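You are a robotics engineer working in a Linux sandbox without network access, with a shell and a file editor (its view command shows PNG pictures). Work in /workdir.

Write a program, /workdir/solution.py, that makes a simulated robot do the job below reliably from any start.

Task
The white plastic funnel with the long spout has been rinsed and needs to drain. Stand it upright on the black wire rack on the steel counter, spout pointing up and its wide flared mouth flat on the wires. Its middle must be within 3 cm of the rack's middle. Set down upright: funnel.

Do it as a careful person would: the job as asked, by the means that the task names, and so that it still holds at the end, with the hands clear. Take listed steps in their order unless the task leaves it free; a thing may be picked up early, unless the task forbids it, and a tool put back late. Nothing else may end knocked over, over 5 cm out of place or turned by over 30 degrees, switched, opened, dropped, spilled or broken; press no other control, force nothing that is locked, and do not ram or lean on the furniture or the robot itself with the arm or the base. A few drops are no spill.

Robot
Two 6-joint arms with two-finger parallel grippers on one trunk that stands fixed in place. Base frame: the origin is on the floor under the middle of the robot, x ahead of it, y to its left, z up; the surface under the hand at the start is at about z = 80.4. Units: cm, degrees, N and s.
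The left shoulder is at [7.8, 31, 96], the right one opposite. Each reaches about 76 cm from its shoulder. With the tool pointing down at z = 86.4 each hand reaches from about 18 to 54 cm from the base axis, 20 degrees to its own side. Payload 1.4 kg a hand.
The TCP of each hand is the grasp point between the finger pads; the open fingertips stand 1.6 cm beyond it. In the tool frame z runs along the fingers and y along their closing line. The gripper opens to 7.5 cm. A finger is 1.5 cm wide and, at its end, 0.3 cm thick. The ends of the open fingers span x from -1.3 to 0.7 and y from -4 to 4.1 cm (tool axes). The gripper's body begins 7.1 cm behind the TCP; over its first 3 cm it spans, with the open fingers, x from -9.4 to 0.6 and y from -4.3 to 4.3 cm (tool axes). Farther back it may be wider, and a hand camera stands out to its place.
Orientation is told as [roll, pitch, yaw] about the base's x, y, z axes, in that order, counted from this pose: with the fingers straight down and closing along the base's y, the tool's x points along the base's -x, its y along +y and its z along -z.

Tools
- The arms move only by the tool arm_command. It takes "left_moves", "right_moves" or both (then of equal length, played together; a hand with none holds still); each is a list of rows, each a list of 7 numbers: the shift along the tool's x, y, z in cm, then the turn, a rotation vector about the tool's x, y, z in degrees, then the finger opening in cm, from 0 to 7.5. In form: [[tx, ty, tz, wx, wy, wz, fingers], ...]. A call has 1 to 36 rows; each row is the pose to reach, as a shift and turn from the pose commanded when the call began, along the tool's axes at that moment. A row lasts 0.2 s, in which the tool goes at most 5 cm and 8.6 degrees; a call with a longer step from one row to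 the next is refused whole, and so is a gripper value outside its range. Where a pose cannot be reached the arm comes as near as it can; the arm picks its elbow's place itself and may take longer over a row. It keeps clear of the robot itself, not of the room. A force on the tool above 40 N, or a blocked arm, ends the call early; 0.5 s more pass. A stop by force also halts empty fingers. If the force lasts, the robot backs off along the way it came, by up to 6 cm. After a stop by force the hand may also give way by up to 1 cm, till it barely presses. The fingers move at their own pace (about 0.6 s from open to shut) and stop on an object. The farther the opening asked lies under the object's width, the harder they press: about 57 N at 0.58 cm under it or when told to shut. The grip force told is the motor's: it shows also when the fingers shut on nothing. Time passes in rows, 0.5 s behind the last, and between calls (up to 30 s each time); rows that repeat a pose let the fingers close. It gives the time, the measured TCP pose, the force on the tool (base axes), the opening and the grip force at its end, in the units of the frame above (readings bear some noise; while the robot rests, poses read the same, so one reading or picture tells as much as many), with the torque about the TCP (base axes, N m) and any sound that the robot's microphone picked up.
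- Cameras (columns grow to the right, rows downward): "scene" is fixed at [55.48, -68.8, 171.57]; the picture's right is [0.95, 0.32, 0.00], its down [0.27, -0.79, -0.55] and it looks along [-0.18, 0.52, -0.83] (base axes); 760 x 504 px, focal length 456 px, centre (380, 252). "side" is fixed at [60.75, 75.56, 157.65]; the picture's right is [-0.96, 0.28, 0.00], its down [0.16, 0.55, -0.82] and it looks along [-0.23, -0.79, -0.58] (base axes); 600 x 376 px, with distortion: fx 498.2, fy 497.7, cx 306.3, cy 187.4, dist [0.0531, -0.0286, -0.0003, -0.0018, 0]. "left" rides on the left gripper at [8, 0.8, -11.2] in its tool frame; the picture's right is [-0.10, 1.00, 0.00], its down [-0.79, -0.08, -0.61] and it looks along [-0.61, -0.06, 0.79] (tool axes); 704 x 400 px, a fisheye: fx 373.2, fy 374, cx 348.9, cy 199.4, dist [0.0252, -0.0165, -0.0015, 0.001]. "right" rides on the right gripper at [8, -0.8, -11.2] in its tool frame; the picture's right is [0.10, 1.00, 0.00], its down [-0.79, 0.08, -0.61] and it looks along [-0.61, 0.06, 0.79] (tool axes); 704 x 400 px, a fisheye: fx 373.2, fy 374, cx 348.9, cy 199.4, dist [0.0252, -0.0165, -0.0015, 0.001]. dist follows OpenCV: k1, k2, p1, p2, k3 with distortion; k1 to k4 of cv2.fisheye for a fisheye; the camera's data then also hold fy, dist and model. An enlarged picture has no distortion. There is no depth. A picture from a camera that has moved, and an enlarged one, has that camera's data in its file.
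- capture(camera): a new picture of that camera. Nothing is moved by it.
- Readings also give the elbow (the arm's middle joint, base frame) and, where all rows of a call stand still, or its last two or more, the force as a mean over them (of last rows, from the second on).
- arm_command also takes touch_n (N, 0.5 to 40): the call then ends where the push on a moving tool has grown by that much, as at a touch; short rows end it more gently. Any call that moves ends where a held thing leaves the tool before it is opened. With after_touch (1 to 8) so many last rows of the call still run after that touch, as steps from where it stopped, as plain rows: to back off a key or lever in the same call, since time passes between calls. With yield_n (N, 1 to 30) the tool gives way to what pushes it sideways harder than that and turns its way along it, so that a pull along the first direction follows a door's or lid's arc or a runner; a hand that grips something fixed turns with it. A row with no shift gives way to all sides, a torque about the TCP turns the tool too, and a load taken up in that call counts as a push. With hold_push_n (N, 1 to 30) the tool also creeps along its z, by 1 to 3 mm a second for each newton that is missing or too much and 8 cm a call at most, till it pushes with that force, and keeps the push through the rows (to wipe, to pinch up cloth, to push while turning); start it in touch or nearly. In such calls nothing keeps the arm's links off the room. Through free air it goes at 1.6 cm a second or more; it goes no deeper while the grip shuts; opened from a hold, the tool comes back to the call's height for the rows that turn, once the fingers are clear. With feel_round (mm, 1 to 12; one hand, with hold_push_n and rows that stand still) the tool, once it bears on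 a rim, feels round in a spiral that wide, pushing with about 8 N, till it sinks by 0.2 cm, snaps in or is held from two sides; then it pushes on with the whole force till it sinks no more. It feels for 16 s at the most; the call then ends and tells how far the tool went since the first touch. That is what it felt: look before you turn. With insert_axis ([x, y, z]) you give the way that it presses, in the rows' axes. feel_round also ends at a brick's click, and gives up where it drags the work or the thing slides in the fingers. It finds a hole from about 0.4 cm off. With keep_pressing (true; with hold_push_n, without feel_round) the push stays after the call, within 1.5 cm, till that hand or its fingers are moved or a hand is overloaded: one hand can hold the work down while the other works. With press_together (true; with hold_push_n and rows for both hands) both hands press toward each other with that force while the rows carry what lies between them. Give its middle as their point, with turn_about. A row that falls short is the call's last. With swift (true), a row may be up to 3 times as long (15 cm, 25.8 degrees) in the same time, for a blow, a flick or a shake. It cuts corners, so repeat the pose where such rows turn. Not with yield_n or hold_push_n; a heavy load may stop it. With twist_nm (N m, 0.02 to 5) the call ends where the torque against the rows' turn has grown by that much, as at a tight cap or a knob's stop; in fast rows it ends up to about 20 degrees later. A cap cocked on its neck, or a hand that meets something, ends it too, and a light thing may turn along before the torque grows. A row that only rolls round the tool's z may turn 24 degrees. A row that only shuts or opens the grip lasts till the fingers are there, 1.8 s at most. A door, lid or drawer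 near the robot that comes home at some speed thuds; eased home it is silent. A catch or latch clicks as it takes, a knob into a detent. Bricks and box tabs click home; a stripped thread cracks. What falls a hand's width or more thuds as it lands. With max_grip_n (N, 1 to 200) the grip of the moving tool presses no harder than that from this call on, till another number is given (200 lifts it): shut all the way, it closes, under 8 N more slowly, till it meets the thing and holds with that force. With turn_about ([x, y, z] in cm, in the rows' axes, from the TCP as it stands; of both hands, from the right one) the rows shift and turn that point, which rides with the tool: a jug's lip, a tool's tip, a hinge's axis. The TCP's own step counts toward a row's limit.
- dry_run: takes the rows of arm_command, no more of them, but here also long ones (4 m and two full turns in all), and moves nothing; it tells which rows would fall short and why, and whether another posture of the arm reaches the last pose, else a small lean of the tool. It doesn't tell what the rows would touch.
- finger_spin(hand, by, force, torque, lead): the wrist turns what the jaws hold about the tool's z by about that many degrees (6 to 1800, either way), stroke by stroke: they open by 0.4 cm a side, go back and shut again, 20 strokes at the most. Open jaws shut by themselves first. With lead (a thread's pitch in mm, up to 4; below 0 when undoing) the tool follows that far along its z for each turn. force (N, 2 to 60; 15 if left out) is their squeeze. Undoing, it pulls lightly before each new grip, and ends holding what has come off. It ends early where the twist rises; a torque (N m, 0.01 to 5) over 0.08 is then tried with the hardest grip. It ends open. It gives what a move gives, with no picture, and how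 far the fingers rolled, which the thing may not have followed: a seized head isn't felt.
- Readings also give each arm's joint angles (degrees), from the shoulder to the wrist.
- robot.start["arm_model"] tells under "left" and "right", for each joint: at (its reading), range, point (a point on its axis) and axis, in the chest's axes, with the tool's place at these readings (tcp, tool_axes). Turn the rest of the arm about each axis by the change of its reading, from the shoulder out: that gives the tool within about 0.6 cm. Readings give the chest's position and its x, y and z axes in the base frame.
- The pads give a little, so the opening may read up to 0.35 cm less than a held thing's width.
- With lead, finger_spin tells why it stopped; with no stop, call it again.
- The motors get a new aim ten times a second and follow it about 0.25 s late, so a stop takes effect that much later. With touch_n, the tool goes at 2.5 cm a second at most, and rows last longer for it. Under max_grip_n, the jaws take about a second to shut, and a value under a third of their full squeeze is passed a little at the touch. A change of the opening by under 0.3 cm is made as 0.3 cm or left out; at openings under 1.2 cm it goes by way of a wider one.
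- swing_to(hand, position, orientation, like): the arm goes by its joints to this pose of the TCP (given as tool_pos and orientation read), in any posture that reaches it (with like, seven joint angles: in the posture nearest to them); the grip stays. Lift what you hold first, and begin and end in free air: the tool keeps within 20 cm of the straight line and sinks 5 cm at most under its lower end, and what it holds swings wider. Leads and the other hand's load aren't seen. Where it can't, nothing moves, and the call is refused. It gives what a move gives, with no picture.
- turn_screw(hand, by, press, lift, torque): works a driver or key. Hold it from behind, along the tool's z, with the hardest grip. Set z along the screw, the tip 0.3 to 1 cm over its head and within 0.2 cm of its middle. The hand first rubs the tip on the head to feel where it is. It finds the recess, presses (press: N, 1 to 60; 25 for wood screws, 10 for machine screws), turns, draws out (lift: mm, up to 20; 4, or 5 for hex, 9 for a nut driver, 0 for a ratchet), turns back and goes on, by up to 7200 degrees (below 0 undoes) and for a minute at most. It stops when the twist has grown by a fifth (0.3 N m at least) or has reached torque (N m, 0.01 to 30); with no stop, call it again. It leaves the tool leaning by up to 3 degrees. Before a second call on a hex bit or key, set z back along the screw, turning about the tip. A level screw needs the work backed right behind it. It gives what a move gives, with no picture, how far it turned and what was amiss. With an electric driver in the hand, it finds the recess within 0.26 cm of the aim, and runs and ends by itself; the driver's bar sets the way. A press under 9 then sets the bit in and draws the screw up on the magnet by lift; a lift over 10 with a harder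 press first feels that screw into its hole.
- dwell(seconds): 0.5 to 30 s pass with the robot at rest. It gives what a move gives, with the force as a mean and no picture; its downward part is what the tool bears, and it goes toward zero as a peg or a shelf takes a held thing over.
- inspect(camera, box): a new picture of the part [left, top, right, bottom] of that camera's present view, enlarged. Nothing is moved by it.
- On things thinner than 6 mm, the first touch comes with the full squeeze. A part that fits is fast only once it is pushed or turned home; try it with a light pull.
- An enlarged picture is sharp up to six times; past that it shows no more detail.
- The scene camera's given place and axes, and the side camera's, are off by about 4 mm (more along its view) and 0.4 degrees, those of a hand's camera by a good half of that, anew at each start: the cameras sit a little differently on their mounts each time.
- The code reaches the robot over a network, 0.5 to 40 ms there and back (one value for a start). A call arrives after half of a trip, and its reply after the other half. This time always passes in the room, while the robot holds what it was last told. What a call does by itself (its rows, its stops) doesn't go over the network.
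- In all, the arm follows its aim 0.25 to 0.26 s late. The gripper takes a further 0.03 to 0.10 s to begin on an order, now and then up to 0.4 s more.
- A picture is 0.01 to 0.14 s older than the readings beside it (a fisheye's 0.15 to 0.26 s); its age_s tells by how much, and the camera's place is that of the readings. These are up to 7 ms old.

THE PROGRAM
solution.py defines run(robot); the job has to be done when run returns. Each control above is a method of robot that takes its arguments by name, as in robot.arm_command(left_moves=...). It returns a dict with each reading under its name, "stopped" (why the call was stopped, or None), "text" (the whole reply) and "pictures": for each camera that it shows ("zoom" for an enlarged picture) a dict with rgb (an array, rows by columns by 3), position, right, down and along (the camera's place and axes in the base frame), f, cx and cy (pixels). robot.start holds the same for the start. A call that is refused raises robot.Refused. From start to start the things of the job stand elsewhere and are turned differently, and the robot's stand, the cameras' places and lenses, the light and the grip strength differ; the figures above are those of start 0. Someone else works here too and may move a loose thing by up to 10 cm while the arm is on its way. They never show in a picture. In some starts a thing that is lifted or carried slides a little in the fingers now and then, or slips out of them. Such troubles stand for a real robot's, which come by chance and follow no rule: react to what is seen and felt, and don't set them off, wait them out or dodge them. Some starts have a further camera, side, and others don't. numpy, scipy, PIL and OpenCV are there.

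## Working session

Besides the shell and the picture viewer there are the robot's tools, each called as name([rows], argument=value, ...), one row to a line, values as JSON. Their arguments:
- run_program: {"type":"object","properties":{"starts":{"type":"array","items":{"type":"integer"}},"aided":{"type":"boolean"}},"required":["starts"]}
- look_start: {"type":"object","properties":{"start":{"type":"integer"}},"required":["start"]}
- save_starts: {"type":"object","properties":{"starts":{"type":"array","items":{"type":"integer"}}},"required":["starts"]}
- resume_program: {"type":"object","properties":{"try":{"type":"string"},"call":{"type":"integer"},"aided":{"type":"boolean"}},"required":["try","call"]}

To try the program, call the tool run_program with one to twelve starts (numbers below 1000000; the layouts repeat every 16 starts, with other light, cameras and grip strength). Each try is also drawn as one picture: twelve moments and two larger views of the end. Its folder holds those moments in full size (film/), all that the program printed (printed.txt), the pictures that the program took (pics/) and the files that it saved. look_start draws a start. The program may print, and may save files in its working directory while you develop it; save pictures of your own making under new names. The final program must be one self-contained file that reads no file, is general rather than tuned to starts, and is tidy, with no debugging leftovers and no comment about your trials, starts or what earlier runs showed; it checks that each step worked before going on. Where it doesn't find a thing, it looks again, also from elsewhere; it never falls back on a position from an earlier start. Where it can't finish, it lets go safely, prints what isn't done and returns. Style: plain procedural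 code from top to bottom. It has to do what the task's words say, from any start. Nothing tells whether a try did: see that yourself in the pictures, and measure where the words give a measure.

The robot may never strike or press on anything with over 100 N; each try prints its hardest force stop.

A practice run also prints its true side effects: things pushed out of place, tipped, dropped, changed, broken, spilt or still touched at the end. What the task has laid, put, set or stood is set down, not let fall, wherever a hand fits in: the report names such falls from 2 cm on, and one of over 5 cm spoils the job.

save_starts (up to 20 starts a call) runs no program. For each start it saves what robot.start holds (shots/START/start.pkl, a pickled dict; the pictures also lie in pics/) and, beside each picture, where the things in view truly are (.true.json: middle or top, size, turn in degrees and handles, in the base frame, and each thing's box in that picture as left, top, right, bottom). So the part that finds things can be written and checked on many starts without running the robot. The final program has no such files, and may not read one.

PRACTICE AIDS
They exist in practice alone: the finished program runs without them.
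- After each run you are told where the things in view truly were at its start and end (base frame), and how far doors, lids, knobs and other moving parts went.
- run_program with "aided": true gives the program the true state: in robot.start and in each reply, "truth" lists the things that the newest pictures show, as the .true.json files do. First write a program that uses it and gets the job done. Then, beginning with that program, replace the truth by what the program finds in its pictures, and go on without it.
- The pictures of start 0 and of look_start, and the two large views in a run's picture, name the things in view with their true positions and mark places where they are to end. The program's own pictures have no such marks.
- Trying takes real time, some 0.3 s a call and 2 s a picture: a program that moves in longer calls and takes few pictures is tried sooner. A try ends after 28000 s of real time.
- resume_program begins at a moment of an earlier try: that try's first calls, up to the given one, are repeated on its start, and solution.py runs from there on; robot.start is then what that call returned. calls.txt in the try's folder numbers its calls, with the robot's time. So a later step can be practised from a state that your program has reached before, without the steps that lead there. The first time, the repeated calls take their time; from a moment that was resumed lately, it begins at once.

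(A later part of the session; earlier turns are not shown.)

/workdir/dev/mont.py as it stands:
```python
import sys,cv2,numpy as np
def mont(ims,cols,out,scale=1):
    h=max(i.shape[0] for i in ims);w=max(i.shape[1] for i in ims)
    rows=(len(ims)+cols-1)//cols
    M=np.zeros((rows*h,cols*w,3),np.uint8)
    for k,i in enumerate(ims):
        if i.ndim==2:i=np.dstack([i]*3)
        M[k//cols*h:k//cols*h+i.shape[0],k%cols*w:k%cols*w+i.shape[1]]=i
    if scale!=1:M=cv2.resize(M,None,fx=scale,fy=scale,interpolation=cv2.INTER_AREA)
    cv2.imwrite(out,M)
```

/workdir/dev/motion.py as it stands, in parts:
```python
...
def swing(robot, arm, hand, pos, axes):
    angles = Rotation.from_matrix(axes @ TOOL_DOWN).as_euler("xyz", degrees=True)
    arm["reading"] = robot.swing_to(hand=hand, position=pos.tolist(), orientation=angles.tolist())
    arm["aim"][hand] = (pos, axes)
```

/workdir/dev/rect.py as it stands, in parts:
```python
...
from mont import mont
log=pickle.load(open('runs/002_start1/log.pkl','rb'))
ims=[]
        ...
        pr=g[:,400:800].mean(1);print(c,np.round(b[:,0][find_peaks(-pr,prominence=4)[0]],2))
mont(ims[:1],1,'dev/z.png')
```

```bash
cd /workdir; cat > dev/vision.py <<'E'
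import cv2
import numpy as np
from scipy.spatial.transform import Rotation

UP = np.array([0.0, 0.0, 1.0])
COUNTER_Z = 80.4
RACK_Z = COUNTER_Z + 1.8
RACK_HALF = np.array([19.75, 12.75])
BOWL_RIM_Z, BOWL_RADIUS = COUNTER_Z + 9.0, 9.2
FUNNEL_H = np.array([0.0, 0.6, 0.65, 2.9, 4.8, 7.0, 17.0])
FUNNEL_R = np.array([4.7, 4.7, 3.8, 3.65, 2.6, 2.0, 1.6])
FUNNEL_RINGS = [(0.0, 3.6), (0.0, 4.7), (0.6, 4.7), (0.65, 3.8), (17.0, 1.6), (17.0, 1.42)]
LENGTH = 17.0
WORK_AREA = np.array([[25.0, -65.0], [95.0, 55.0]])


def unit(v):
    return v / np.linalg.norm(v, axis=-1, keepdims=True)


def turn(vector):
    return Rotation.from_rotvec(vector, degrees=True).as_matrix()


def angle_between(a, b):
    return np.degrees(np.arccos(np.clip(np.sum(a * b, axis=-1), -1.0, 1.0)))


def grid(*axes):
    return np.stack(np.meshgrid(*axes, indexing="ij"), -1).reshape(-1, len(axes))


def make_view(picture):
    """A picture without distortion, as log brightness, with its camera."""
    rgb = picture["rgb"]
    lens = np.array([[picture["f"], 0, picture["cx"] - 0.5], [0, picture.get("fy", picture["f"]), picture["cy"] - 0.5], [0, 0, 1.0]])
    if "dist" in picture:
        model = cv2.fisheye if picture["model"] == "fisheye" else cv2
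        maps = model.initUndistortRectifyMap(lens, np.array(picture["dist"], float), np.eye(3), lens, rgb.shape[1::-1], cv2.CV_32FC1)
        rgb = cv2.remap(rgb, *maps, cv2.INTER_CUBIC, borderMode=cv2.BORDER_REPLICATE)
    axes = np.array([picture["right"], picture["down"], picture["along"]], float)
    return {"eye": np.array(picture["position"], float), "matrix": lens @ axes, "f": picture["f"], "log": np.log(rgb.astype(np.float32) + 20.0)}


def project(view, points):
    q = (points - view["eye"]).astype(np.float32) @ view["matrix"].T.astype(np.float32)
    return q[..., :2] / np.maximum(q[..., 2:], 0.1)


def sample(view, image, points):
    return cv2.remap(image, project(view, points), None, cv2.INTER_LINEAR)


def in_picture(view, points):
    pixels = project(view, points)
    return np.all((pixels > 1) & (pixels < np.array(view["log"].shape[1::-1]) - 2), axis=-1)


def pixels_per_cm(view, point):
    return view["f"] / np.linalg.norm(point - view["eye"])


def edge_map(view, blur):
    """Edge strength from 0 to 1 as a vector at twice the edge's angle."""
    image = cv2.GaussianBlur(view["log"], (0, 0), blur)
    gx, gy = cv2.Scharr(image, -1, 1, 0, scale=1 / 32), cv2.Scharr(image, -1, 0, 1, scale=1 / 32)
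    energy = (gx * gx + gy * gy).mean(2)
    floor = 6 * np.percentile(energy[::4, ::4], 25) + (0.015 / blur) ** 2
    return np.dstack([(gx * gx - gy * gy).mean(2), (2 * gx * gy).mean(2)]) / (energy + floor)[..., None].astype(np.float32)


def wire_map(view, scale):
    """Strength of thin dark lines, from 0 to 1."""
    grey = cv2.GaussianBlur(view["log"].mean(2), (0, 0), max(0.6, 0.07 * scale))
    size = 2 * int(max(2, 0.45 * scale)) + 1
    depth = cv2.morphologyEx(grey, cv2.MORPH_BLACKHAT, cv2.getStructuringElement(cv2.MORPH_ELLIPSE, (size, size))) ** 2
    return depth / (depth + 0.12 ** 2)


def edge_support(view, edges, points, tangents):
    """How well the picture's edges agree with the outlines points[k], point by point."""
    middle = points[len(points) // 2]
    along = unit(project(view, middle + 0.1 * tangents) - project(view, middle - 0.1 * tangents) + 1e-6)
    found = sample(view, edges, points)
    return found[..., 0] * (along[:, 1] ** 2 - along[:, 0] ** 2) - found[..., 1] * (2 * along[:, 0] * along[:, 1])


def climb(score, start, spread, rounds=8, count=300):
    """Maximise score (of an array of parameter rows) by sampling ever closer round the best rows."""
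    random = np.random.default_rng(0)
    best, covariance = np.array(start, float), np.diag(np.square(spread))
    for _ in range(rounds):
        rows = random.multivariate_normal(best, covariance, count)
        rows[0] = best
        values = score(rows)
        order = np.argsort(-values)[: count // 10]
        offsets = rows[order] - rows[order].mean(0)
        best, covariance = rows[order[0]], 0.15 * covariance + offsets.T @ offsets / len(order)
    return best, float(values[order[0]])


def rack_lines(step):
    """Points on the rack's frame, on its wires, in its meshes and on the bare counter round it."""
    def outline(grow):
        a, b = RACK_HALF + grow
        return np.vstack([grid(np.arange(-18, 18.1, step), [-b, b]), grid([-a, a], np.arange(-11, 11.1, step))])
    across, lengthwise = np.arange(-14, 15) * 1.25, np.arange(-3, 4) * 3.25
    gaps_x, gaps_y = np.arange(-14.5, 15) * 1.25, np.arange(-3.5, 4) * 3.25
    wires = np.vstack([grid(across, gaps_y), grid(gaps_x, lengthwise)])
    return outline(0.0), wires, grid(gaps_x, gaps_y), np.vstack([outline(1.2), outline(2.4)])


def rack_points(rows, local):
    """Base-frame places of rack points for rows of (x, y, z, yaw)."""
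    c, s = np.cos(np.radians(rows[:, 3:])), np.sin(np.radians(rows[:, 3:]))
    x, y = local.T
    return rows[:, None, :3] + np.stack([c * x - s * y, s * x + c * y, np.full((len(rows), len(x)), -0.15)], -1)


def search_rack(view):
    """Rough (x, y, z, yaw) of the rack: a field of wires with bare counter round it, in a view from above."""
    cell, reach = 0.5, 28.0
    xs, ys = (np.arange(lo - reach, hi + reach, cell) for lo, hi in WORK_AREA.T)
    plane = np.dstack([*np.meshgrid(xs, ys, indexing="ij"), np.full((len(xs), len(ys)), RACK_Z)])
    wires = wire_map(view, pixels_per_cm(view, np.append(WORK_AREA.mean(0), RACK_Z)))
    above = sample(view, cv2.GaussianBlur(wires, (0, 0), 1.0), plane)
    u, v = np.meshgrid(*[np.arange(-reach, reach + cell, cell)] * 2, indexing="ij")
    best, best_value = None, -np.inf
    for yaw in np.arange(0.0, 180.0, 3.0):
        c, s = np.cos(np.radians(yaw)), np.sin(np.radians(yaw))
        out = np.maximum(np.abs(c * u + s * v) - RACK_HALF[0], np.abs(c * v - s * u) - RACK_HALF[1])
        parts = ((out < 0, 1.0), (np.abs(out) < 0.5, 0.5), ((out > 0.8) & (out < 3.5), -1.5))
        template = sum(weight * part / part.sum() for part, weight in parts).astype(np.float32)
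        _, value, _, (j, i) = cv2.minMaxLoc(cv2.matchTemplate(above, template, cv2.TM_CCORR))
        if value > best_value:
            best, best_value = np.array([xs[i] + reach, ys[j] + reach, RACK_Z, yaw]), value
    return best


def fit_rack(view, rack):
    """The rack's pose near a rough one, and by how much its wires stand out from its meshes there."""
    scale = pixels_per_cm(view, rack[:3])
    sharp = wire_map(view, scale)
    lines = rack_lines(1.0)
    for blur, spread, weights in ((0.35, [1.0, 1.0, 0.3, 2.0], (1, 0, 0, -1)), (0.08, [0.2, 0.2, 0.4, 0.4], (1, 1, -1, 0))):
        wires = cv2.GaussianBlur(sharp, (0, 0), blur * scale)
        def score(rows):
            total = sum(w * sample(view, wires, rack_points(rows, part)).mean(1) for w, part in zip(weights, lines) if w)
            return total - 0.003 * (rows[:, 2] - RACK_Z) ** 2
        rack, _ = climb(score, rack, spread)
    frame, on_wires, meshes, around = (sample(view, sharp, rack_points(rack[None], part)).mean() for part in lines)
    return rack, (float(frame - around), float(on_wires - meshes))


def funnel_outline(foot, axis, eye, step):
    """The funnel's edges as seen from eye (points, tangents, heights over the mouth) and points on its plain face."""
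    eye_h = (eye - foot) @ axis
    toward = unit(eye - foot - eye_h * axis + 1e-6)
    eye_r = (eye - foot) @ toward
    h = np.arange(1.0, LENGTH, step)
    r = np.interp(h, FUNNEL_H, FUNNEL_R)
    slope = (np.interp(h + 0.1, FUNNEL_H, FUNNEL_R) - np.interp(h - 0.1, FUNNEL_H, FUNNEL_R)) / 0.2
    c = (r + slope * (eye_h - h)) / max(eye_r, 1e-3)
    h, r, slope, c = (a[np.abs(c) < 0.95] for a in (h, r, slope, c))
    points, tangents = [], []
    for s in (np.sqrt(1 - c * c), -np.sqrt(1 - c * c)):
        points.append(np.stack([r * c, r * s, h], -1))
        tangents.append(np.stack([slope * c, slope * s, np.ones_like(h)], -1))
    for ring_h, ring_r in FUNNEL_RINGS:
        t = np.linspace(0, 2 * np.pi, int(np.sqrt(ring_r) * 7 / step), endpoint=False)
        points.append(np.stack([ring_r * np.cos(t), ring_r * np.sin(t), np.full_like(t, ring_h)], -1))
        tangents.append(np.stack([-np.sin(t), np.cos(t), np.zeros_like(t)], -1))
    points, tangents = np.vstack(points), np.vstack(tangents)
    rays = points[:, None] + unit([eye_r, 0, eye_h] - points)[:, None] * np.geomspace(0.1, 20, 40)[:, None]
    seen = ~np.any(np.hypot(rays[..., 0], rays[..., 1]) < np.interp(rays[..., 2], FUNNEL_H, FUNNEL_R, 0, 0) - 0.02, axis=1)
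    face_h, t = grid(np.arange(3.0, 15.1, 1.5), [-0.4, 0.0, 0.4]).T
    face_r = np.interp(face_h, FUNNEL_H, FUNNEL_R)
    face = np.stack([face_r * np.cos(t), face_r * np.sin(t), face_h], -1)
    frame = np.array([toward, np.cross(axis, toward), axis])
    return foot + points[seen] @ frame, tangents[seen] @ frame, points[seen, 2], foot + face @ frame


def search_funnel(view, area, tilts, keep):
    """The best few (foot, axis) for a funnel that rests within area at one of these tilts."""
    scale = pixels_per_cm(view, np.append(area.mean(0), COUNTER_Z))
    edges = cv2.GaussianBlur(edge_map(view, 0.8), (0, 0), 0.15 * scale)
    wires = wire_map(view, scale)
    shifts = grid(np.arange(-7, 7, 0.5), np.arange(-7, 7, 0.5), [0.0])[:, None]
    found = []
    for tilt in np.radians(tilts):
        for bearing in np.linspace(0, 2 * np.pi, max(1, int(48 * np.sin(tilt))), endpoint=False):
            axis = np.array([np.sin(tilt) * np.cos(bearing), np.sin(tilt) * np.sin(bearing), np.cos(tilt)])
            height = COUNTER_Z + 1.1 + FUNNEL_R[0] * np.sin(tilt)
            for foot in grid(*(np.arange(lo + 7, hi + 7, 14.0) for lo, hi in area.T), [height]):
                points, tangents, _, face = funnel_outline(foot, axis, view["eye"], 1.0)
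                values = edge_support(view, edges, points + shifts, tangents).mean(1) - 0.3 * sample(view, wires, face + shifts).mean(1)
                found.append((values.max(), foot + shifts[values.argmax(), 0], axis))
    chosen = []
    for value, foot, axis in sorted(found, key=lambda item: -item[0]):
        if all(np.linalg.norm(foot - other[0]) > 3 or angle_between(axis, other[1]) > 20 for other in chosen):
            chosen.append((foot, axis, value))
            if len(chosen) == keep:
                break
    return chosen


def fit_funnel(view, foot, axis, shift, lean):
    """The funnel's pose within about shift (cm) and lean (degrees) of a guess, and the support of its edges."""
    guess_middle, guess_axis = foot + 10 * axis, axis
    scale = pixels_per_cm(view, guess_middle)
    sharp, wires = edge_map(view, max(0.8, 0.04 * scale)), wire_map(view, scale)
    for blur, part in ((0.3, 1.0), (0.12, 0.3), (0.03, 0.1)):
        edges = cv2.GaussianBlur(sharp, (0, 0), blur * scale)
        points, tangents, heights, face = funnel_outline(foot, axis, view["eye"], 0.5)
        middle = foot + 10 * axis
        across = np.linalg.svd(axis[None])[2][1:]
        seen = in_picture(view, points)
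        def score(rows):
            turns = turn(rows[:, 3:] @ across).transpose(0, 2, 1)
            places = middle + rows[:, None, :3]
            support = edge_support(view, edges, (points - middle) @ turns + places, tangents).sum(1) / max(seen.sum(), 30)
            clutter = sample(view, wires, (face - middle) @ turns + places).mean(1)
            stray = np.sum((places[:, 0] - guess_middle) ** 2, axis=1) / shift ** 2 + (angle_between(axis @ turns, guess_axis) / lean) ** 2
            return support - 0.3 * clutter - 0.004 * stray
        row, _ = climb(score, np.zeros(5), part * np.array([shift] * 3 + [lean] * 2), count=600 if part == 1 else 300)
        axis = turn(row[3:] @ across) @ axis
        foot = middle + row[:3] - 10 * axis
    points, tangents, heights, face = funnel_outline(foot, axis, view["eye"], 0.5)
    support = edge_support(view, sharp, points[None], tangents)[0]
    seen = in_picture(view, points)
    parts = [seen & (heights < 7), seen & (heights >= 7) & (heights < LENGTH), seen & (heights == LENGTH)]
    return foot, axis, np.array([support[p].sum() / max(p.sum(), 5) for p in parts] + [sample(view, wires, face[None]).mean()])
E
cat > dev/t1.py <<'E'
import sys,json,pickle,time
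sys.path.insert(0,'dev')
from vision import *
np.set_printoptions(precision=2,suppress=True,linewidth=200)
for i in range(int(sys.argv[1]),int(sys.argv[2])):
    s=pickle.load(open(f'shots/{i}/start.pkl','rb'))
    T={t['name']:t for t in json.load(open(f'shots/{i}/pics/000_scene.true.json'))['things']}
    for c in ('scene','side'):
        if c not in s['pictures']: continue
        v=make_view(s['pictures'][c]);t=time.time()
        k0=search_rack(v);k,q=fit_rack(v,k0);t1=time.time()
        K=T['cooling rack'];F=np.array(T['stuffing funnel']['centre'])-[0,0,8.5]
        cs=search_funnel(v,WORK_AREA,[0],3);t2=time.time()
        print(i,c,'rack',k[:3]-[*K['centre'][:2],82.2],round((k[3]-K['yaw']+90)%180-90,1),np.array(q),'fun',[(round(float(np.linalg.norm(f-F)),1),round(float(val),2)) for f,a,val in cs],round(t1-t,1),round(t2-t1,1))
E
python3 dev/t1.py 0 16
```

```text
0 scene rack [-0.87 -0.18  0.83] -0.2 [0.72 0.59] fun [(1.8, 0.51), (41.2, 0.22), (48.2, 0.2)] 0.2 0.2
0 side rack [-0.13  0.39  0.88] -0.6 [0.76 0.5 ] fun [(0.5, 0.56), (67.2, 0.24), (10.8, 0.19)] 0.2 0.2
1 scene rack [-0.06  1.15 -0.2 ] -0.3 [0.69 0.74] fun [(1.5, 0.49), (74.4, 0.18), (8.3, 0.17)] 0.2 0.2
1 side rack [ 0.62  0.15 -0.69] -0.2 [0.7  0.51] fun [(0.7, 0.49), (44.3, 0.26), (13.6, 0.21)] 0.2 0.2
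2 scene rack [-1.64  0.15  0.25] -0.4 [0.82 0.58] fun [(1.8, 0.54), (41.6, 0.29), (26.6, 0.24)] 0.2 0.2
2 side rack [-0.19 -0.73 -1.31] -0.0 [0.52 0.16] fun [(1.0, 0.45), (8.2, 0.3), (7.1, 0.26)] 0.2 0.2
3 scene rack [ 0.5  -0.41  0.58] 0.3 [0.69 0.6 ] fun [(0.0, 0.58), (53.8, 0.29), (50.5, 0.27)] 0.2 0.2
3 side rack [-0.1  -0.26 -0.28] 0.2 [0.78 0.41] fun [(0.0, 0.53), (3.4, 0.29), (30.9, 0.23)] 0.2 0.2
4 scene rack [-0.53 -0.12 -0.3 ] 0.3 [0.66 0.47] fun [(0.5, 0.41), (61.3, 0.33), (8.2, 0.3)] 0.2 0.2
4 side rack [ 0.19 -0.55 -0.5 ] 0.4 [0.74 0.42] fun [(0.5, 0.45), (3.2, 0.35), (24.8, 0.31)] 0.2 0.2
5 scene rack [0.25 0.05 0.3 ] 0.1 [0.83 0.68] fun [(0.5, 0.49), (56.4, 0.28), (55.1, 0.26)] 0.2 0.2
5 side rack [ 0.64 -0.47 -0.36] 0.0 [0.9  0.59] fun [(0.7, 0.59), (22.3, 0.25), (25.9, 0.24)] 0.2 0.2
6 scene rack [ 0.11  1.03 -0.21] 0.8 [0.68 0.73] fun [(1.0, 0.54), (54.7, 0.3), (16.5, 0.26)] 0.2 0.2
6 side rack [-0.04  0.6  -0.23] 0.2 [0.57 0.56] fun [(0.5, 0.52), (52.1, 0.37), (48.8, 0.28)] 0.2 0.2
7 scene rack [-1.07  0.49  0.61] -0.3 [0.7  0.69] fun [(1.6, 0.69), (73.6, 0.3), (22.1, 0.29)] 0.2 0.2
7 side rack [ 0.02  0.03 -0.86] -0.2 [0.56 0.27] fun [(0.5, 0.56), (16.5, 0.25), (61.9, 0.24)] 0.2 0.2
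8 scene rack [ 0.36  0.08 -0.08] -0.1 [0.69 0.66] fun [(0.5, 0.58), (47.2, 0.2), (44.5, 0.18)] 0.2 0.2
8 side rack [ 0.11 -0.43 -0.32] -0.1 [0.44 0.18] fun [(0.5, 0.49), (22.9, 0.28), (51.6, 0.26)] 0.2 0.2
9 scene rack [-0.   -0.11 -0.43] -0.1 [0.79 0.69] fun [(0.5, 0.52), (38.7, 0.22), (69.5, 0.22)] 0.2 0.2
9 side rack [-0.07  0.59 -0.22] -0.3 [0.85 0.66] fun [(0.5, 0.61), (63.5, 0.22), (49.0, 0.21)] 0.2 0.2
10 scene rack [ 0.76 -0.17  0.25] -0.2 [0.65 0.53] fun [(1.4, 0.46), (8.6, 0.24), (48.5, 0.23)] 0.2 0.2
10 side rack [ 0.55 -0.3  -0.54] -0.1 [0.65 0.42] fun [(0.0, 0.44), (77.6, 0.21), (8.5, 0.2)] 0.2 0.2
11 scene rack [-0.54 -0.29  0.38] 0.4 [0.59 0.61] fun [(0.5, 0.59), (40.6, 0.31), (49.6, 0.23)] 0.2 0.2
11 side rack [-0.36  0.01 -0.52] 0.4 [0.56 0.27] fun [(0.7, 0.44), (59.4, 0.36), (6.2, 0.31)] 0.2 0.2
12 scene rack [-0.2   0.43 -0.16] -0.2 [0.6  0.54] fun [(0.5, 0.46), (79.4, 0.32), (65.6, 0.31)] 0.2 0.2
12 side rack [-0.66 -0.14 -1.  ] -0.5 [0.66 0.21] fun [(1.1, 0.4), (6.0, 0.28), (70.0, 0.25)] 0.2 0.2
13 scene rack [ 0.24 -0.18 -0.37] -0.2 [0.46 0.29] fun [(0.5, 0.54), (32.6, 0.29), (72.9, 0.23)] 0.2 0.2
13 side rack [ 0.17  0.37 -0.69] 0.0 [0.51 0.5 ] fun [(0.0, 0.53), (54.0, 0.27), (40.1, 0.26)] 0.2 0.2
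14 scene rack [-0.37 -0.19  0.3 ] 0.7 [0.42 0.45] fun [(0.5, 0.52), (67.5, 0.25), (47.4, 0.25)] 0.2 0.2
14 side rack [-0.12 -0.72 -0.18] 0.5 [0.52 0.14] fun [(1.0, 0.59), (42.8, 0.36), (41.0, 0.31)] 0.2 0.2
15 scene rack [-0.7   0.79  0.47] -0.3 [0.88 0.55] fun [(0.5, 0.57), (72.6, 0.28), (38.5, 0.26)] 0.2 0.2
15 side rack [-0.34  0.72 -0.16] 0.2 [0.72 0.54] fun [(1.1, 0.51), (43.9, 0.32), (25.7, 0.32)] 0.2 0.2
```

```bash
cd /workdir; cat > dev/t2.py <<'E'
import sys,json,pickle,time,glob
sys.path.insert(0,'dev')
from vision import *
from mont import mont
np.set_printoptions(precision=2,suppress=True,linewidth=200)
def draw(v,foot,axis,txt=''):
    im=np.clip(np.exp(v['log'])-20,0,255).astype(np.uint8)[...,::-1].copy()
    pts,_,_,face=funnel_outline(foot,axis,v['eye'],0.5)
    for p in project(v,pts): cv2.circle(im,tuple(np.round(p*4).astype(int).tolist()),5,(0,255,0),-1,cv2.LINE_AA,2)
    cv2.putText(im,txt,(5,20),0,.6,(0,255,255),2)
    return im
if __name__=='__main__':
  rng=np.random.default_rng(1)
  ims=[]
  for run in sorted(glob.glob('runs/005*')):
    log=pickle.load(open(run+'/log.pkl','rb'));n={}
    for tag,c,p,T,r in log:
        kind=sys.argv[1]
        if kind=='zoom' and not c.startswith('zoom'): continue
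        if kind=='hand' and not (c in('left','right') and tag in ('pre','at','lift','back')): continue
        n[tag,c]=n.get((tag,c),0)+1
        if n[tag,c]>(2 if kind=='zoom' else 1): continue
        f=[t for t in T if 'funnel' in t['name']]
        if not f: continue
        F=np.array(f[0]['centre'])
        v=make_view(p);t=time.time()
        foot,axis,q=fit_funnel(v,F-[0,0,8.5]+rng.normal(0,.6,3),UP,1.2,5)
        print(run[9:],tag,c,foot+8.5*axis-F,'tilt',round(angle_between(axis,UP),1),f[0]['tilt'],q,round(time.time()-t,2))
        ims.append(cv2.resize(draw(v,foot,axis,f'{run[9:]} {tag} {c}'),(528,340)))
  mont(ims[:24],4,'dev/z.png',0.9)
E
python3 dev/t2.py zoom
```

```text
start0 park zoomscene [-1.23  0.71 -0.05] tilt 0.6 0 [0.43 0.91 0.95 0.  ] 0.14
start0 park zoomside [-0.33 -1.55 -1.29] tilt 1.3 0 [0.62 0.57 0.84 0.03] 0.1
start0 low zoomscene [-1.01  0.37 -0.4 ] tilt 2.4 2 [0.81 0.5  0.88 0.04] 0.14
start0 low zoomside [-0.14 -0.35 -0.79] tilt 12.1 2 [0.47 0.37 0.24 0.03] 0.1
start0 park zoomscene [-1.05  0.5  -0.53] tilt 0.4 0 [0.8  0.88 0.95 0.  ] 0.12
start0 park zoomside [-0.28 -1.04  0.08] tilt 0.2 0 [0.78 0.93 0.91 0.01] 0.09
start0 low zoomscene [-1.    0.47 -0.43] tilt 2.3 2 [0.83 0.57 0.93 0.01] 0.13
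start0 low zoomside [-0.21 -1.04 -0.9 ] tilt 10.9 2 [0.51 0.53 0.21 0.03] 0.1
start13 park zoomscene [ 0.06 -0.41  0.06] tilt 0.1 0 [0.44 0.9  0.95 0.02] 0.14
start13 park zoomside [-0.03  0.42 -0.36] tilt 0.1 0 [0.54 0.87 0.94 0.  ] 0.11
start13 park zoomscene [ 0.59  0.64 -0.86] tilt 9.8 10 [0.47 0.84 0.94 0.03] 0.14
start13 park zoomside [-0.21  0.98 -0.82] tilt 9.9 10 [0.54 0.92 0.96 0.  ] 0.1
start13 low zoomscene [ 0.38  0.14 -0.41] tilt 2.2 2 [0.78 0.32 0.58 0.04] 0.13
start13 low zoomside [-0.14  0.73 -0.96] tilt 2.1 2 [0.73 0.54 0.72 0.04] 0.09
start3 park zoomscene [ 0.46  0.21 -0.24] tilt 0.3 0 [0.61 0.92 0.94 0.  ] 0.12
start3 park zoomside [-0.02 -1.22 -0.98] tilt 0.6 0 [0.54 0.74 0.89 0.  ] 0.09
start3 low zoomscene [ 0.45  0.04 -0.48] tilt 1.6 1 [0.77 0.36 0.94 0.02] 0.12
start3 low zoomside [-0.05 -1.61 -0.89] tilt 2.3 1 [0.74 0.36 0.72 0.01] 0.11
start3 park zoomscene [ 0.44  0.06 -0.55] tilt 0.2 0 [0.78 0.83 0.96 0.  ] 0.13
start3 park zoomside [-0.06 -1.45 -0.73] tilt 0.6 0 [0.83 0.92 0.92 0.02] 0.1
start4 park zoomscene [ 0.2  -0.68 -1.06] tilt 0.2 0 [0.25 0.83 0.91 0.01] 0.14
start4 park zoomside [ 0.45  0.38 -1.22] tilt 0.3 0 [0.53 0.91 0.94 0.  ] 0.09
start4 low zoomscene [-0.24 -0.34 -1.46] tilt 13.9 4 [0.46 0.28 0.26 0.01] 0.13
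start4 low zoomside [ 0.44  0.39 -1.54] tilt 3.8 4 [0.73 0.21 0.23 0.19] 0.1
start4 park zoomscene [ 0.12 -0.89 -0.83] tilt 0.3 0 [0.75 0.83 0.94 0.01] 0.13
start4 park zoomside [ 0.64  0.34 -1.55] tilt 0.5 0 [0.8  0.93 0.93 0.  ] 0.1
start4 low zoomscene [-0.02 -0.78 -0.7 ] tilt 1.9 1 [0.77 0.39 0.14 0.01] 0.13
start4 low zoomside [ 0.41  0.27 -0.58] tilt 4.3 1 [0.73 0.26 0.09 0.05] 0.1
start6 park zoomscene [ 0.36  1.51 -0.62] tilt 0.2 0 [0.3  0.96 0.93 0.  ] 0.13
start6 park zoomside [-0.07  1.1  -0.75] tilt 0.6 0 [0.61 0.89 0.93 0.  ] 0.09
start6 low zoomscene [-0.39 -1.77 -0.55] tilt 2.1 3 [ 0.14 -0.07  0.19  0.05] 0.12
start6 low zoomside [-0.61  1.48 -2.07] tilt 2.2 3 [0.74 0.51 0.79 0.03] 0.09
start6 park zoomscene [ 0.03 -0.28  0.33] tilt 4.1 0 [ 0.23 -0.07  0.27  0.01] 0.12
start6 park zoomside [-0.46  1.14 -1.4 ] tilt 0.4 0 [0.74 0.59 0.92 0.  ] 0.1
start6 low zoomscene [ 0.77  1.32 -0.46] tilt 3.2 1 [0.81 0.28 0.04 0.07] 0.12
start6 low zoomside [-0.41  1.06 -1.39] tilt 0.9 1 [0.73 0.25 0.73 0.09] 0.1
start8 park zoomscene [ 0.16  0.43 -0.47] tilt 0.3 0 [0.69 0.91 0.93 0.  ] 0.13
start8 park zoomside [ 0.02  0.5  -1.15] tilt 0.1 0 [0.63 0.91 0.92 0.  ] 0.1
start8 park zoomscene [ 0.12  0.5  -0.62] tilt 9.6 10 [0.72 0.76 0.96 0.  ] 0.12
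start8 park zoomside [-0.01  0.57 -1.28] tilt 9.2 10 [0.69 0.83 0.94 0.  ] 0.1
```

View /workdir/dev/z.png

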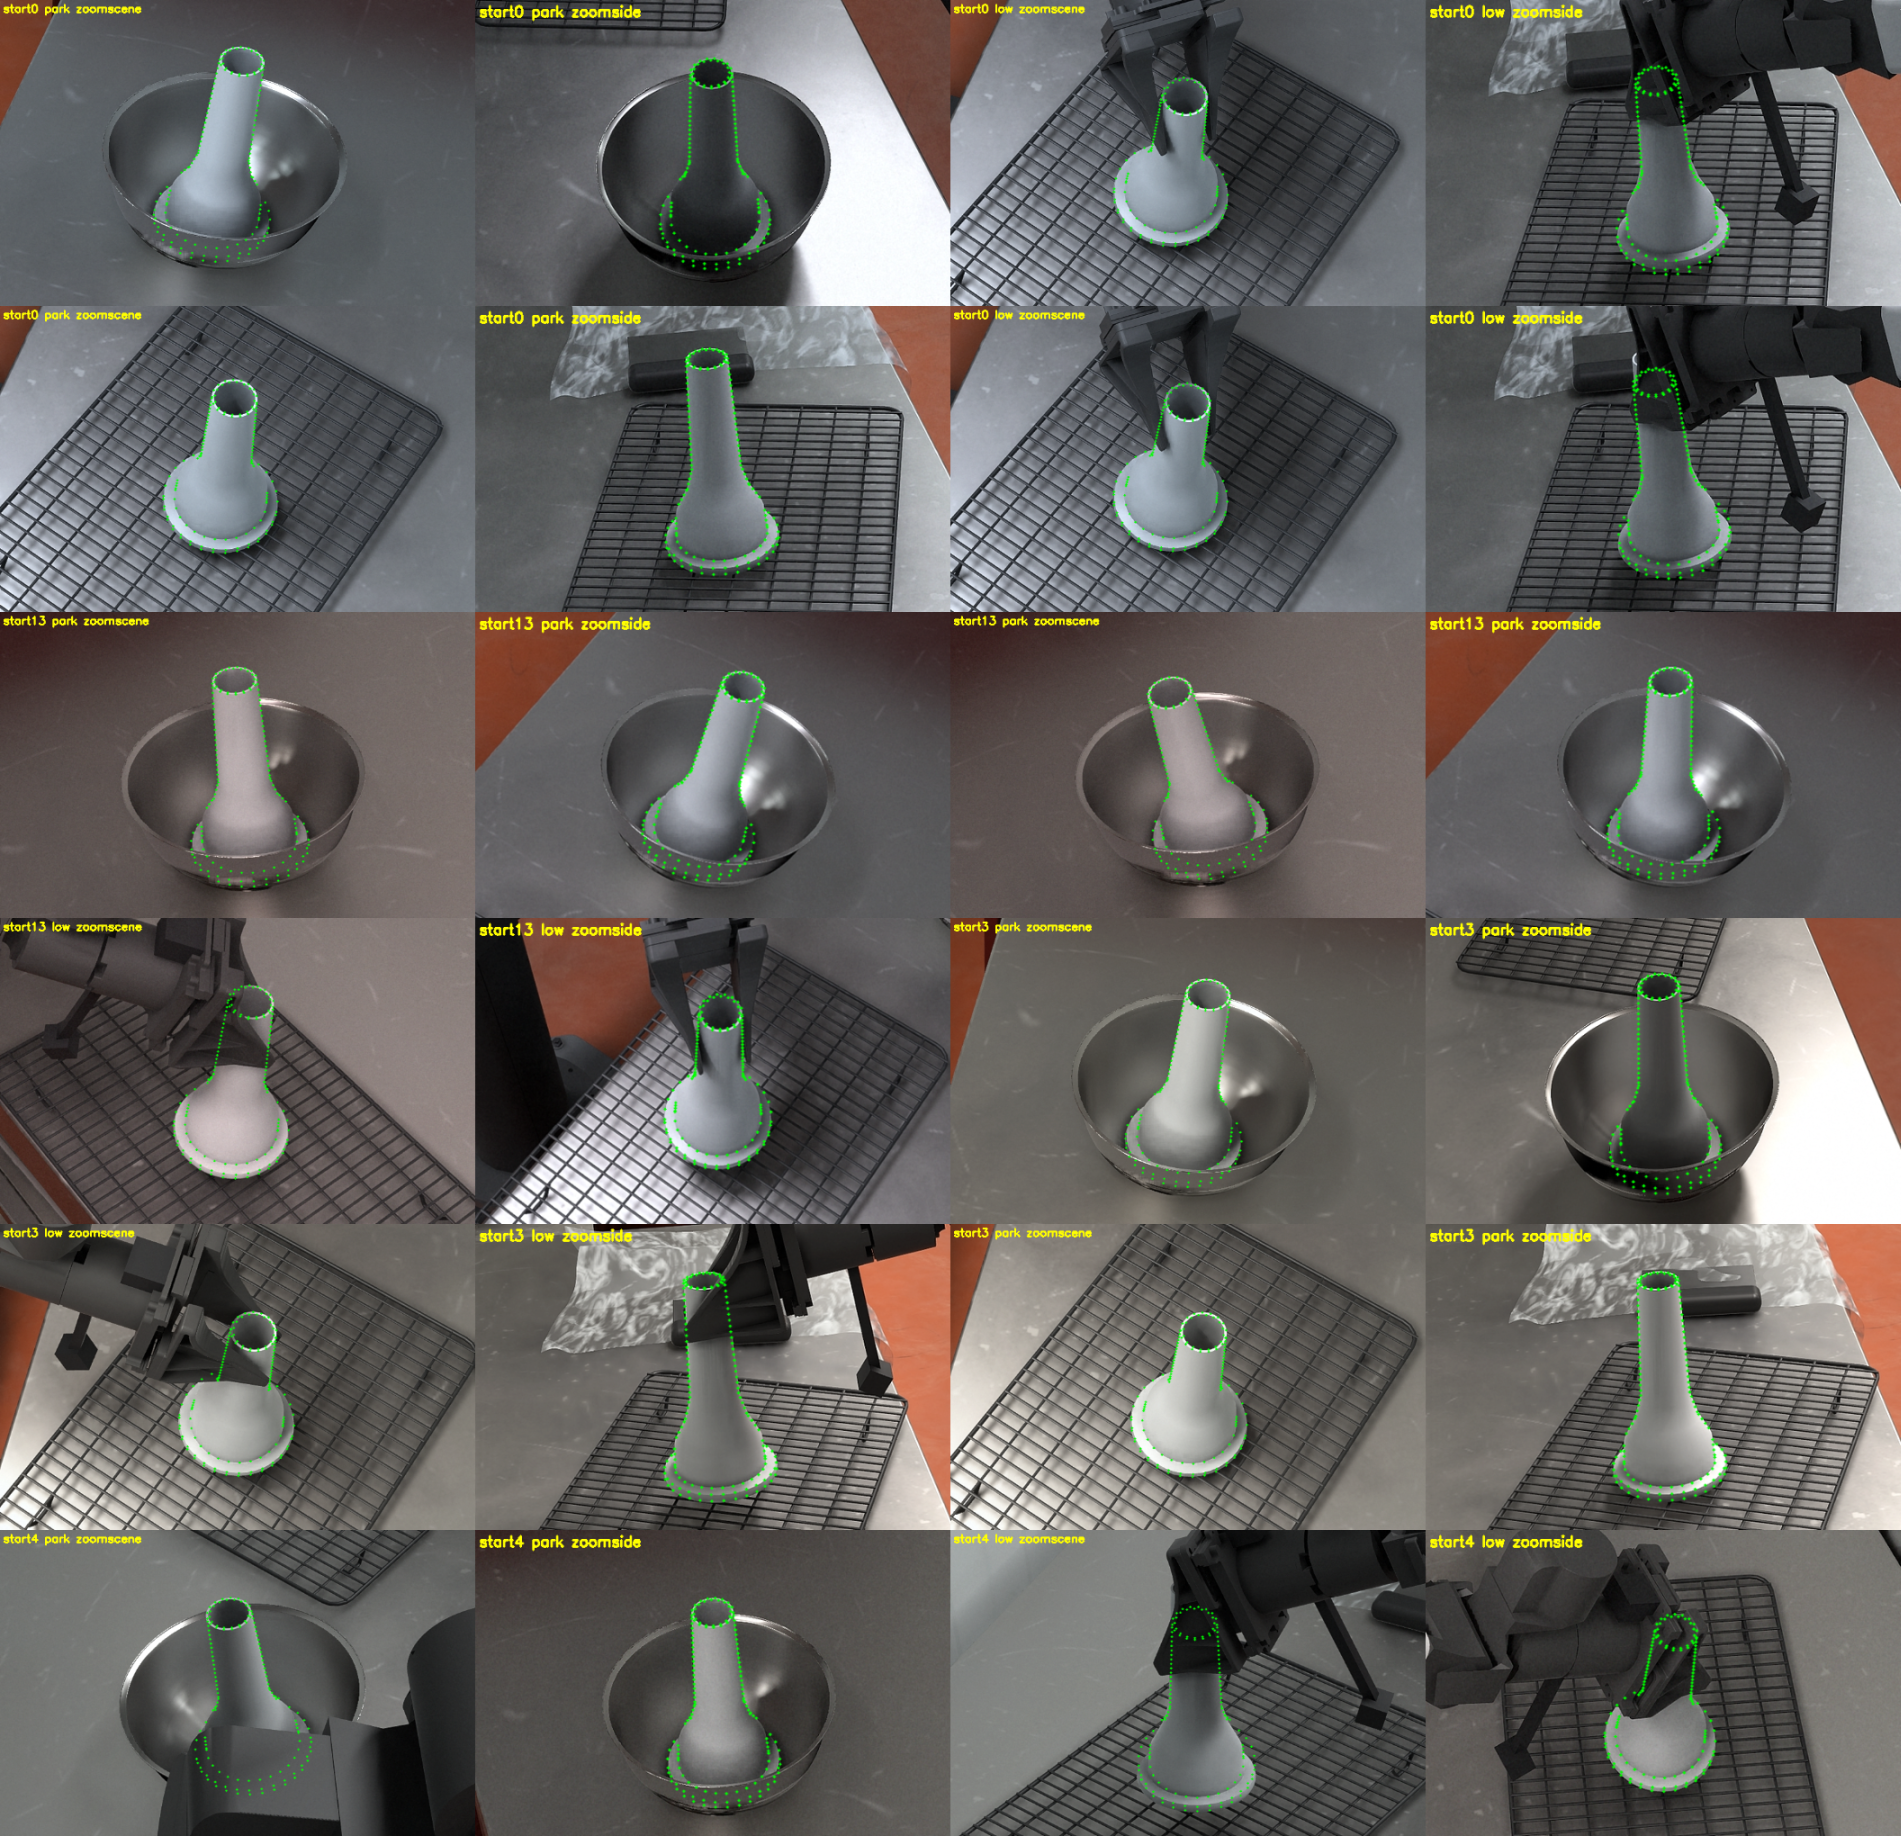

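```bash
cd /workdir; cat > dev/t3.py <<'E'
import sys,json,pickle,time,glob
sys.path.insert(0,'dev')
import vision as V
from vision import *
np.set_printoptions(precision=3,suppress=True,linewidth=200)
data=[]
for run in sorted(glob.glob('runs/005*')):
    log=pickle.load(open(run+'/log.pkl','rb'));n={}
    for tag,c,p,T,r in log:
        if not c.startswith('zoom') or tag!='park': continue
        f=[t for t in T if 'funnel' in t['name']]
        if not f or f[0]['tilt']>0: continue
        F=np.array(f[0]['centre']);n[c]=n.get(c,0)+1
        if n[c]>2: continue
        v=make_view(p);foot,axis,q=fit_funnel(v,F-[0,0,8.5],UP,1.2,5)
        if q[2]>.8:
            e=cv2.GaussianBlur(edge_map(v,1.0),(0,0),1.0)
            data.append([v,foot,axis,F,e])
print(len(data))
def setp(x):
    V.FUNNEL_H[:]=[0,x[0],x[0]+.05,x[3],x[5],x[7],17];V.FUNNEL_R[:]=[x[1],x[1],x[2],x[4],x[6],x[8],x[9]]
    V.FUNNEL_RINGS[:]=[(0,3.6),(0,x[1]),(x[0],x[1]),(x[0]+.05,x[2]),(17,x[9]),(17,x[10])]
def tot():
    s=0
    for v,foot,axis,F,e in data:
        p,t,h,_=funnel_outline(foot,axis,v['eye'],0.25);s+=edge_support(v,e,p[None],t).mean()
    return s/len(data)
x=np.array([.6,4.7,3.8,2.9,3.65,4.8,2.6,7,2.0,1.6,1.42])
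for it in range(5):
    for k in range(len(x)):
        ds=np.array([0,-.06,-.03,-.015,.015,.03,.06])*(4 if k in(3,5,7) else 1);vals=[]
        for d in ds:
            y=x.copy();y[k]+=d;setp(y);vals.append(tot())
        x[k]+=ds[np.argmax(vals)]
    setp(x)
    for d in data: d[1],d[2],_=fit_funnel(d[0],d[1],d[2],.5,1.5)
    al=[(np.linalg.norm(d[1]+8.5*d[2]-d[0]['eye'])/np.linalg.norm(d[3]-d[0]['eye'])-1)*100 for d in data]
    print(x,round(tot(),3),'range % mean',np.mean(al).round(2),np.std(al).round(2),'dz',np.mean([d[1][2]+8.5-d[3][2] for d in data]).round(2))
E
python3 dev/t3.py; python3 dev/t2.py hand
```

```text
21
[0.57  4.67  3.8   2.78  3.665 4.92  2.6   7.    2.    1.585 1.45 ] 0.702 range % mean 1.01 0.6 dz -0.75
[0.555 4.655 3.8   2.72  3.695 4.98  2.585 7.    2.    1.585 1.48 ] 0.706 range % mean 1.01 0.62 dz -0.74
[0.555 4.655 3.785 2.66  3.71  4.98  2.585 7.    2.    1.585 1.48 ] 0.707 range % mean 0.99 0.63 dz -0.73
[0.555 4.655 3.785 2.66  3.71  4.98  2.585 7.    2.    1.585 1.48 ] 0.707 range % mean 0.97 0.63 dz -0.71
[0.555 4.655 3.785 2.66  3.71  4.98  2.585 7.    2.    1.585 1.48 ] 0.707 range % mean 0.97 0.62 dz -0.71
start0 pre left [1.36 1.76 2.06] tilt 1.4 0 [0.15 0.65 0.1  0.07] 0.11
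start0 at left [ 1.02 -0.46 -0.24] tilt 1.4 0 [0.39 0.97 0.99 0.  ] 0.13
start0 lift left [ 0.74 -0.27 -0.15] tilt 3.8 1 [0.15 0.85 0.97 0.01] 0.13
start0 back left [ 0.44 -0.59 -0.04] tilt 4.9 0 [0.86 0.89 0.59 0.  ] 0.11
start0 pre right [ 0.37 -0.22  1.22] tilt 6.2 0 [0.71 0.64 0.64 0.  ] 0.11
start0 at right [ 0.64 -0.1   1.07] tilt 6.7 0 [0.84 0.98 0.85 0.02] 0.12
start0 lift right [ 0.41 -0.17  0.89] tilt 3.5 3 [0.65 0.88 0.55 0.02] 0.13
start0 back right [ 0.94 -0.17  1.47] tilt 6.6 0 [0.63 0.55 0.53 0.  ] 0.1
start13 pre left [ 0.62 -0.41 -0.11] tilt 5.7 0 [0.34 0.67 0.58 0.  ] 0.12
start13 at left [ 0.27 -0.21  0.1 ] tilt 2.5 0 [0.19 0.95 0.99 0.01] 0.13
start13 lift left [ 1.86 -0.63 -0.83] tilt 3.4 10 [0.   0.   0.88 0.  ] 0.13
start13 back left [2.27 1.89 7.11] tilt 2.1 10 [0.   0.47 0.11 0.  ] 0.11
start3 pre right [ 0.92 -0.26  0.15] tilt 9.2 0 [-0.11  0.6   0.47  0.  ] 0.11
start3 at right [ 1.64 -0.07  2.35] tilt 14.9 0 [-0.27  0.83  0.76  0.12] 0.12
start3 lift right [1.9  0.1  2.12] tilt 3.8 3 [0.26 0.79 0.39 0.04] 0.13
start3 back right [ 1.04 -0.5  -0.35] tilt 3.7 0 [0.79 0.62 0.61 0.  ] 0.1
start4 pre right [0.26 1.22 2.63] tilt 2.4 0 [0.   0.39 0.29 0.  ] 0.11
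start4 at right [-0.18  1.07  3.08] tilt 6.7 0 [0.16 0.93 0.75 0.06] 0.12
start4 lift right [-0.25  0.66  1.99] tilt 5.0 5 [0.88 0.75 0.44 0.01] 0.12
start4 back right [ 0.03 -0.04  2.08] tilt 2.4 0 [0.65 0.57 0.51 0.  ] 0.1
start6 pre left [2.06 1.34 1.27] tilt 4.9 0 [0.   0.64 0.07 0.11] 0.11
start6 at left [ 1.04 -0.58  0.59] tilt 6.7 0 [0.   0.87 0.93 0.02] 0.14
start6 lift left [ 0.73 -0.33  0.07] tilt 5.4 3 [0.   0.82 0.97 0.04] 0.13
start6 back left [ 0.58 -0.84  0.23] tilt 0.8 0 [0.92 0.61 0.83 0.  ] 0.11
start6 pre right [ 0.84  0.04 -0.2 ] tilt 2.6 0 [0.8  0.61 0.48 0.  ] 0.1
start6 at right [1.1  0.2  0.13] tilt 0.6 0 [0.19 0.96 0.98 0.  ] 0.12
start6 lift right [1.24 0.33 0.19] tilt 2.2 2 [0.19 0.8  0.95 0.  ] 0.12
start6 back right [ 0.98 -0.2   0.01] tilt 2.0 0 [0.73 0.63 0.54 0.  ] 0.11
start8 pre left [-0.29 -0.86  2.73] tilt 9.3 0 [-0.01  0.74  0.55  0.  ] 0.11
start8 at left [ 0.06 -0.94  1.85] tilt 4.9 0 [0.85 0.95 0.58 0.03] 0.13
start8 lift left [ 2.73 -1.83  1.12] tilt 12.2 10 [0.   0.59 0.52 0.  ] 0.12
start8 back left [ 2.37 -1.64  1.51] tilt 9.0 10 [0.   0.5  0.61 0.  ] 0.12
```

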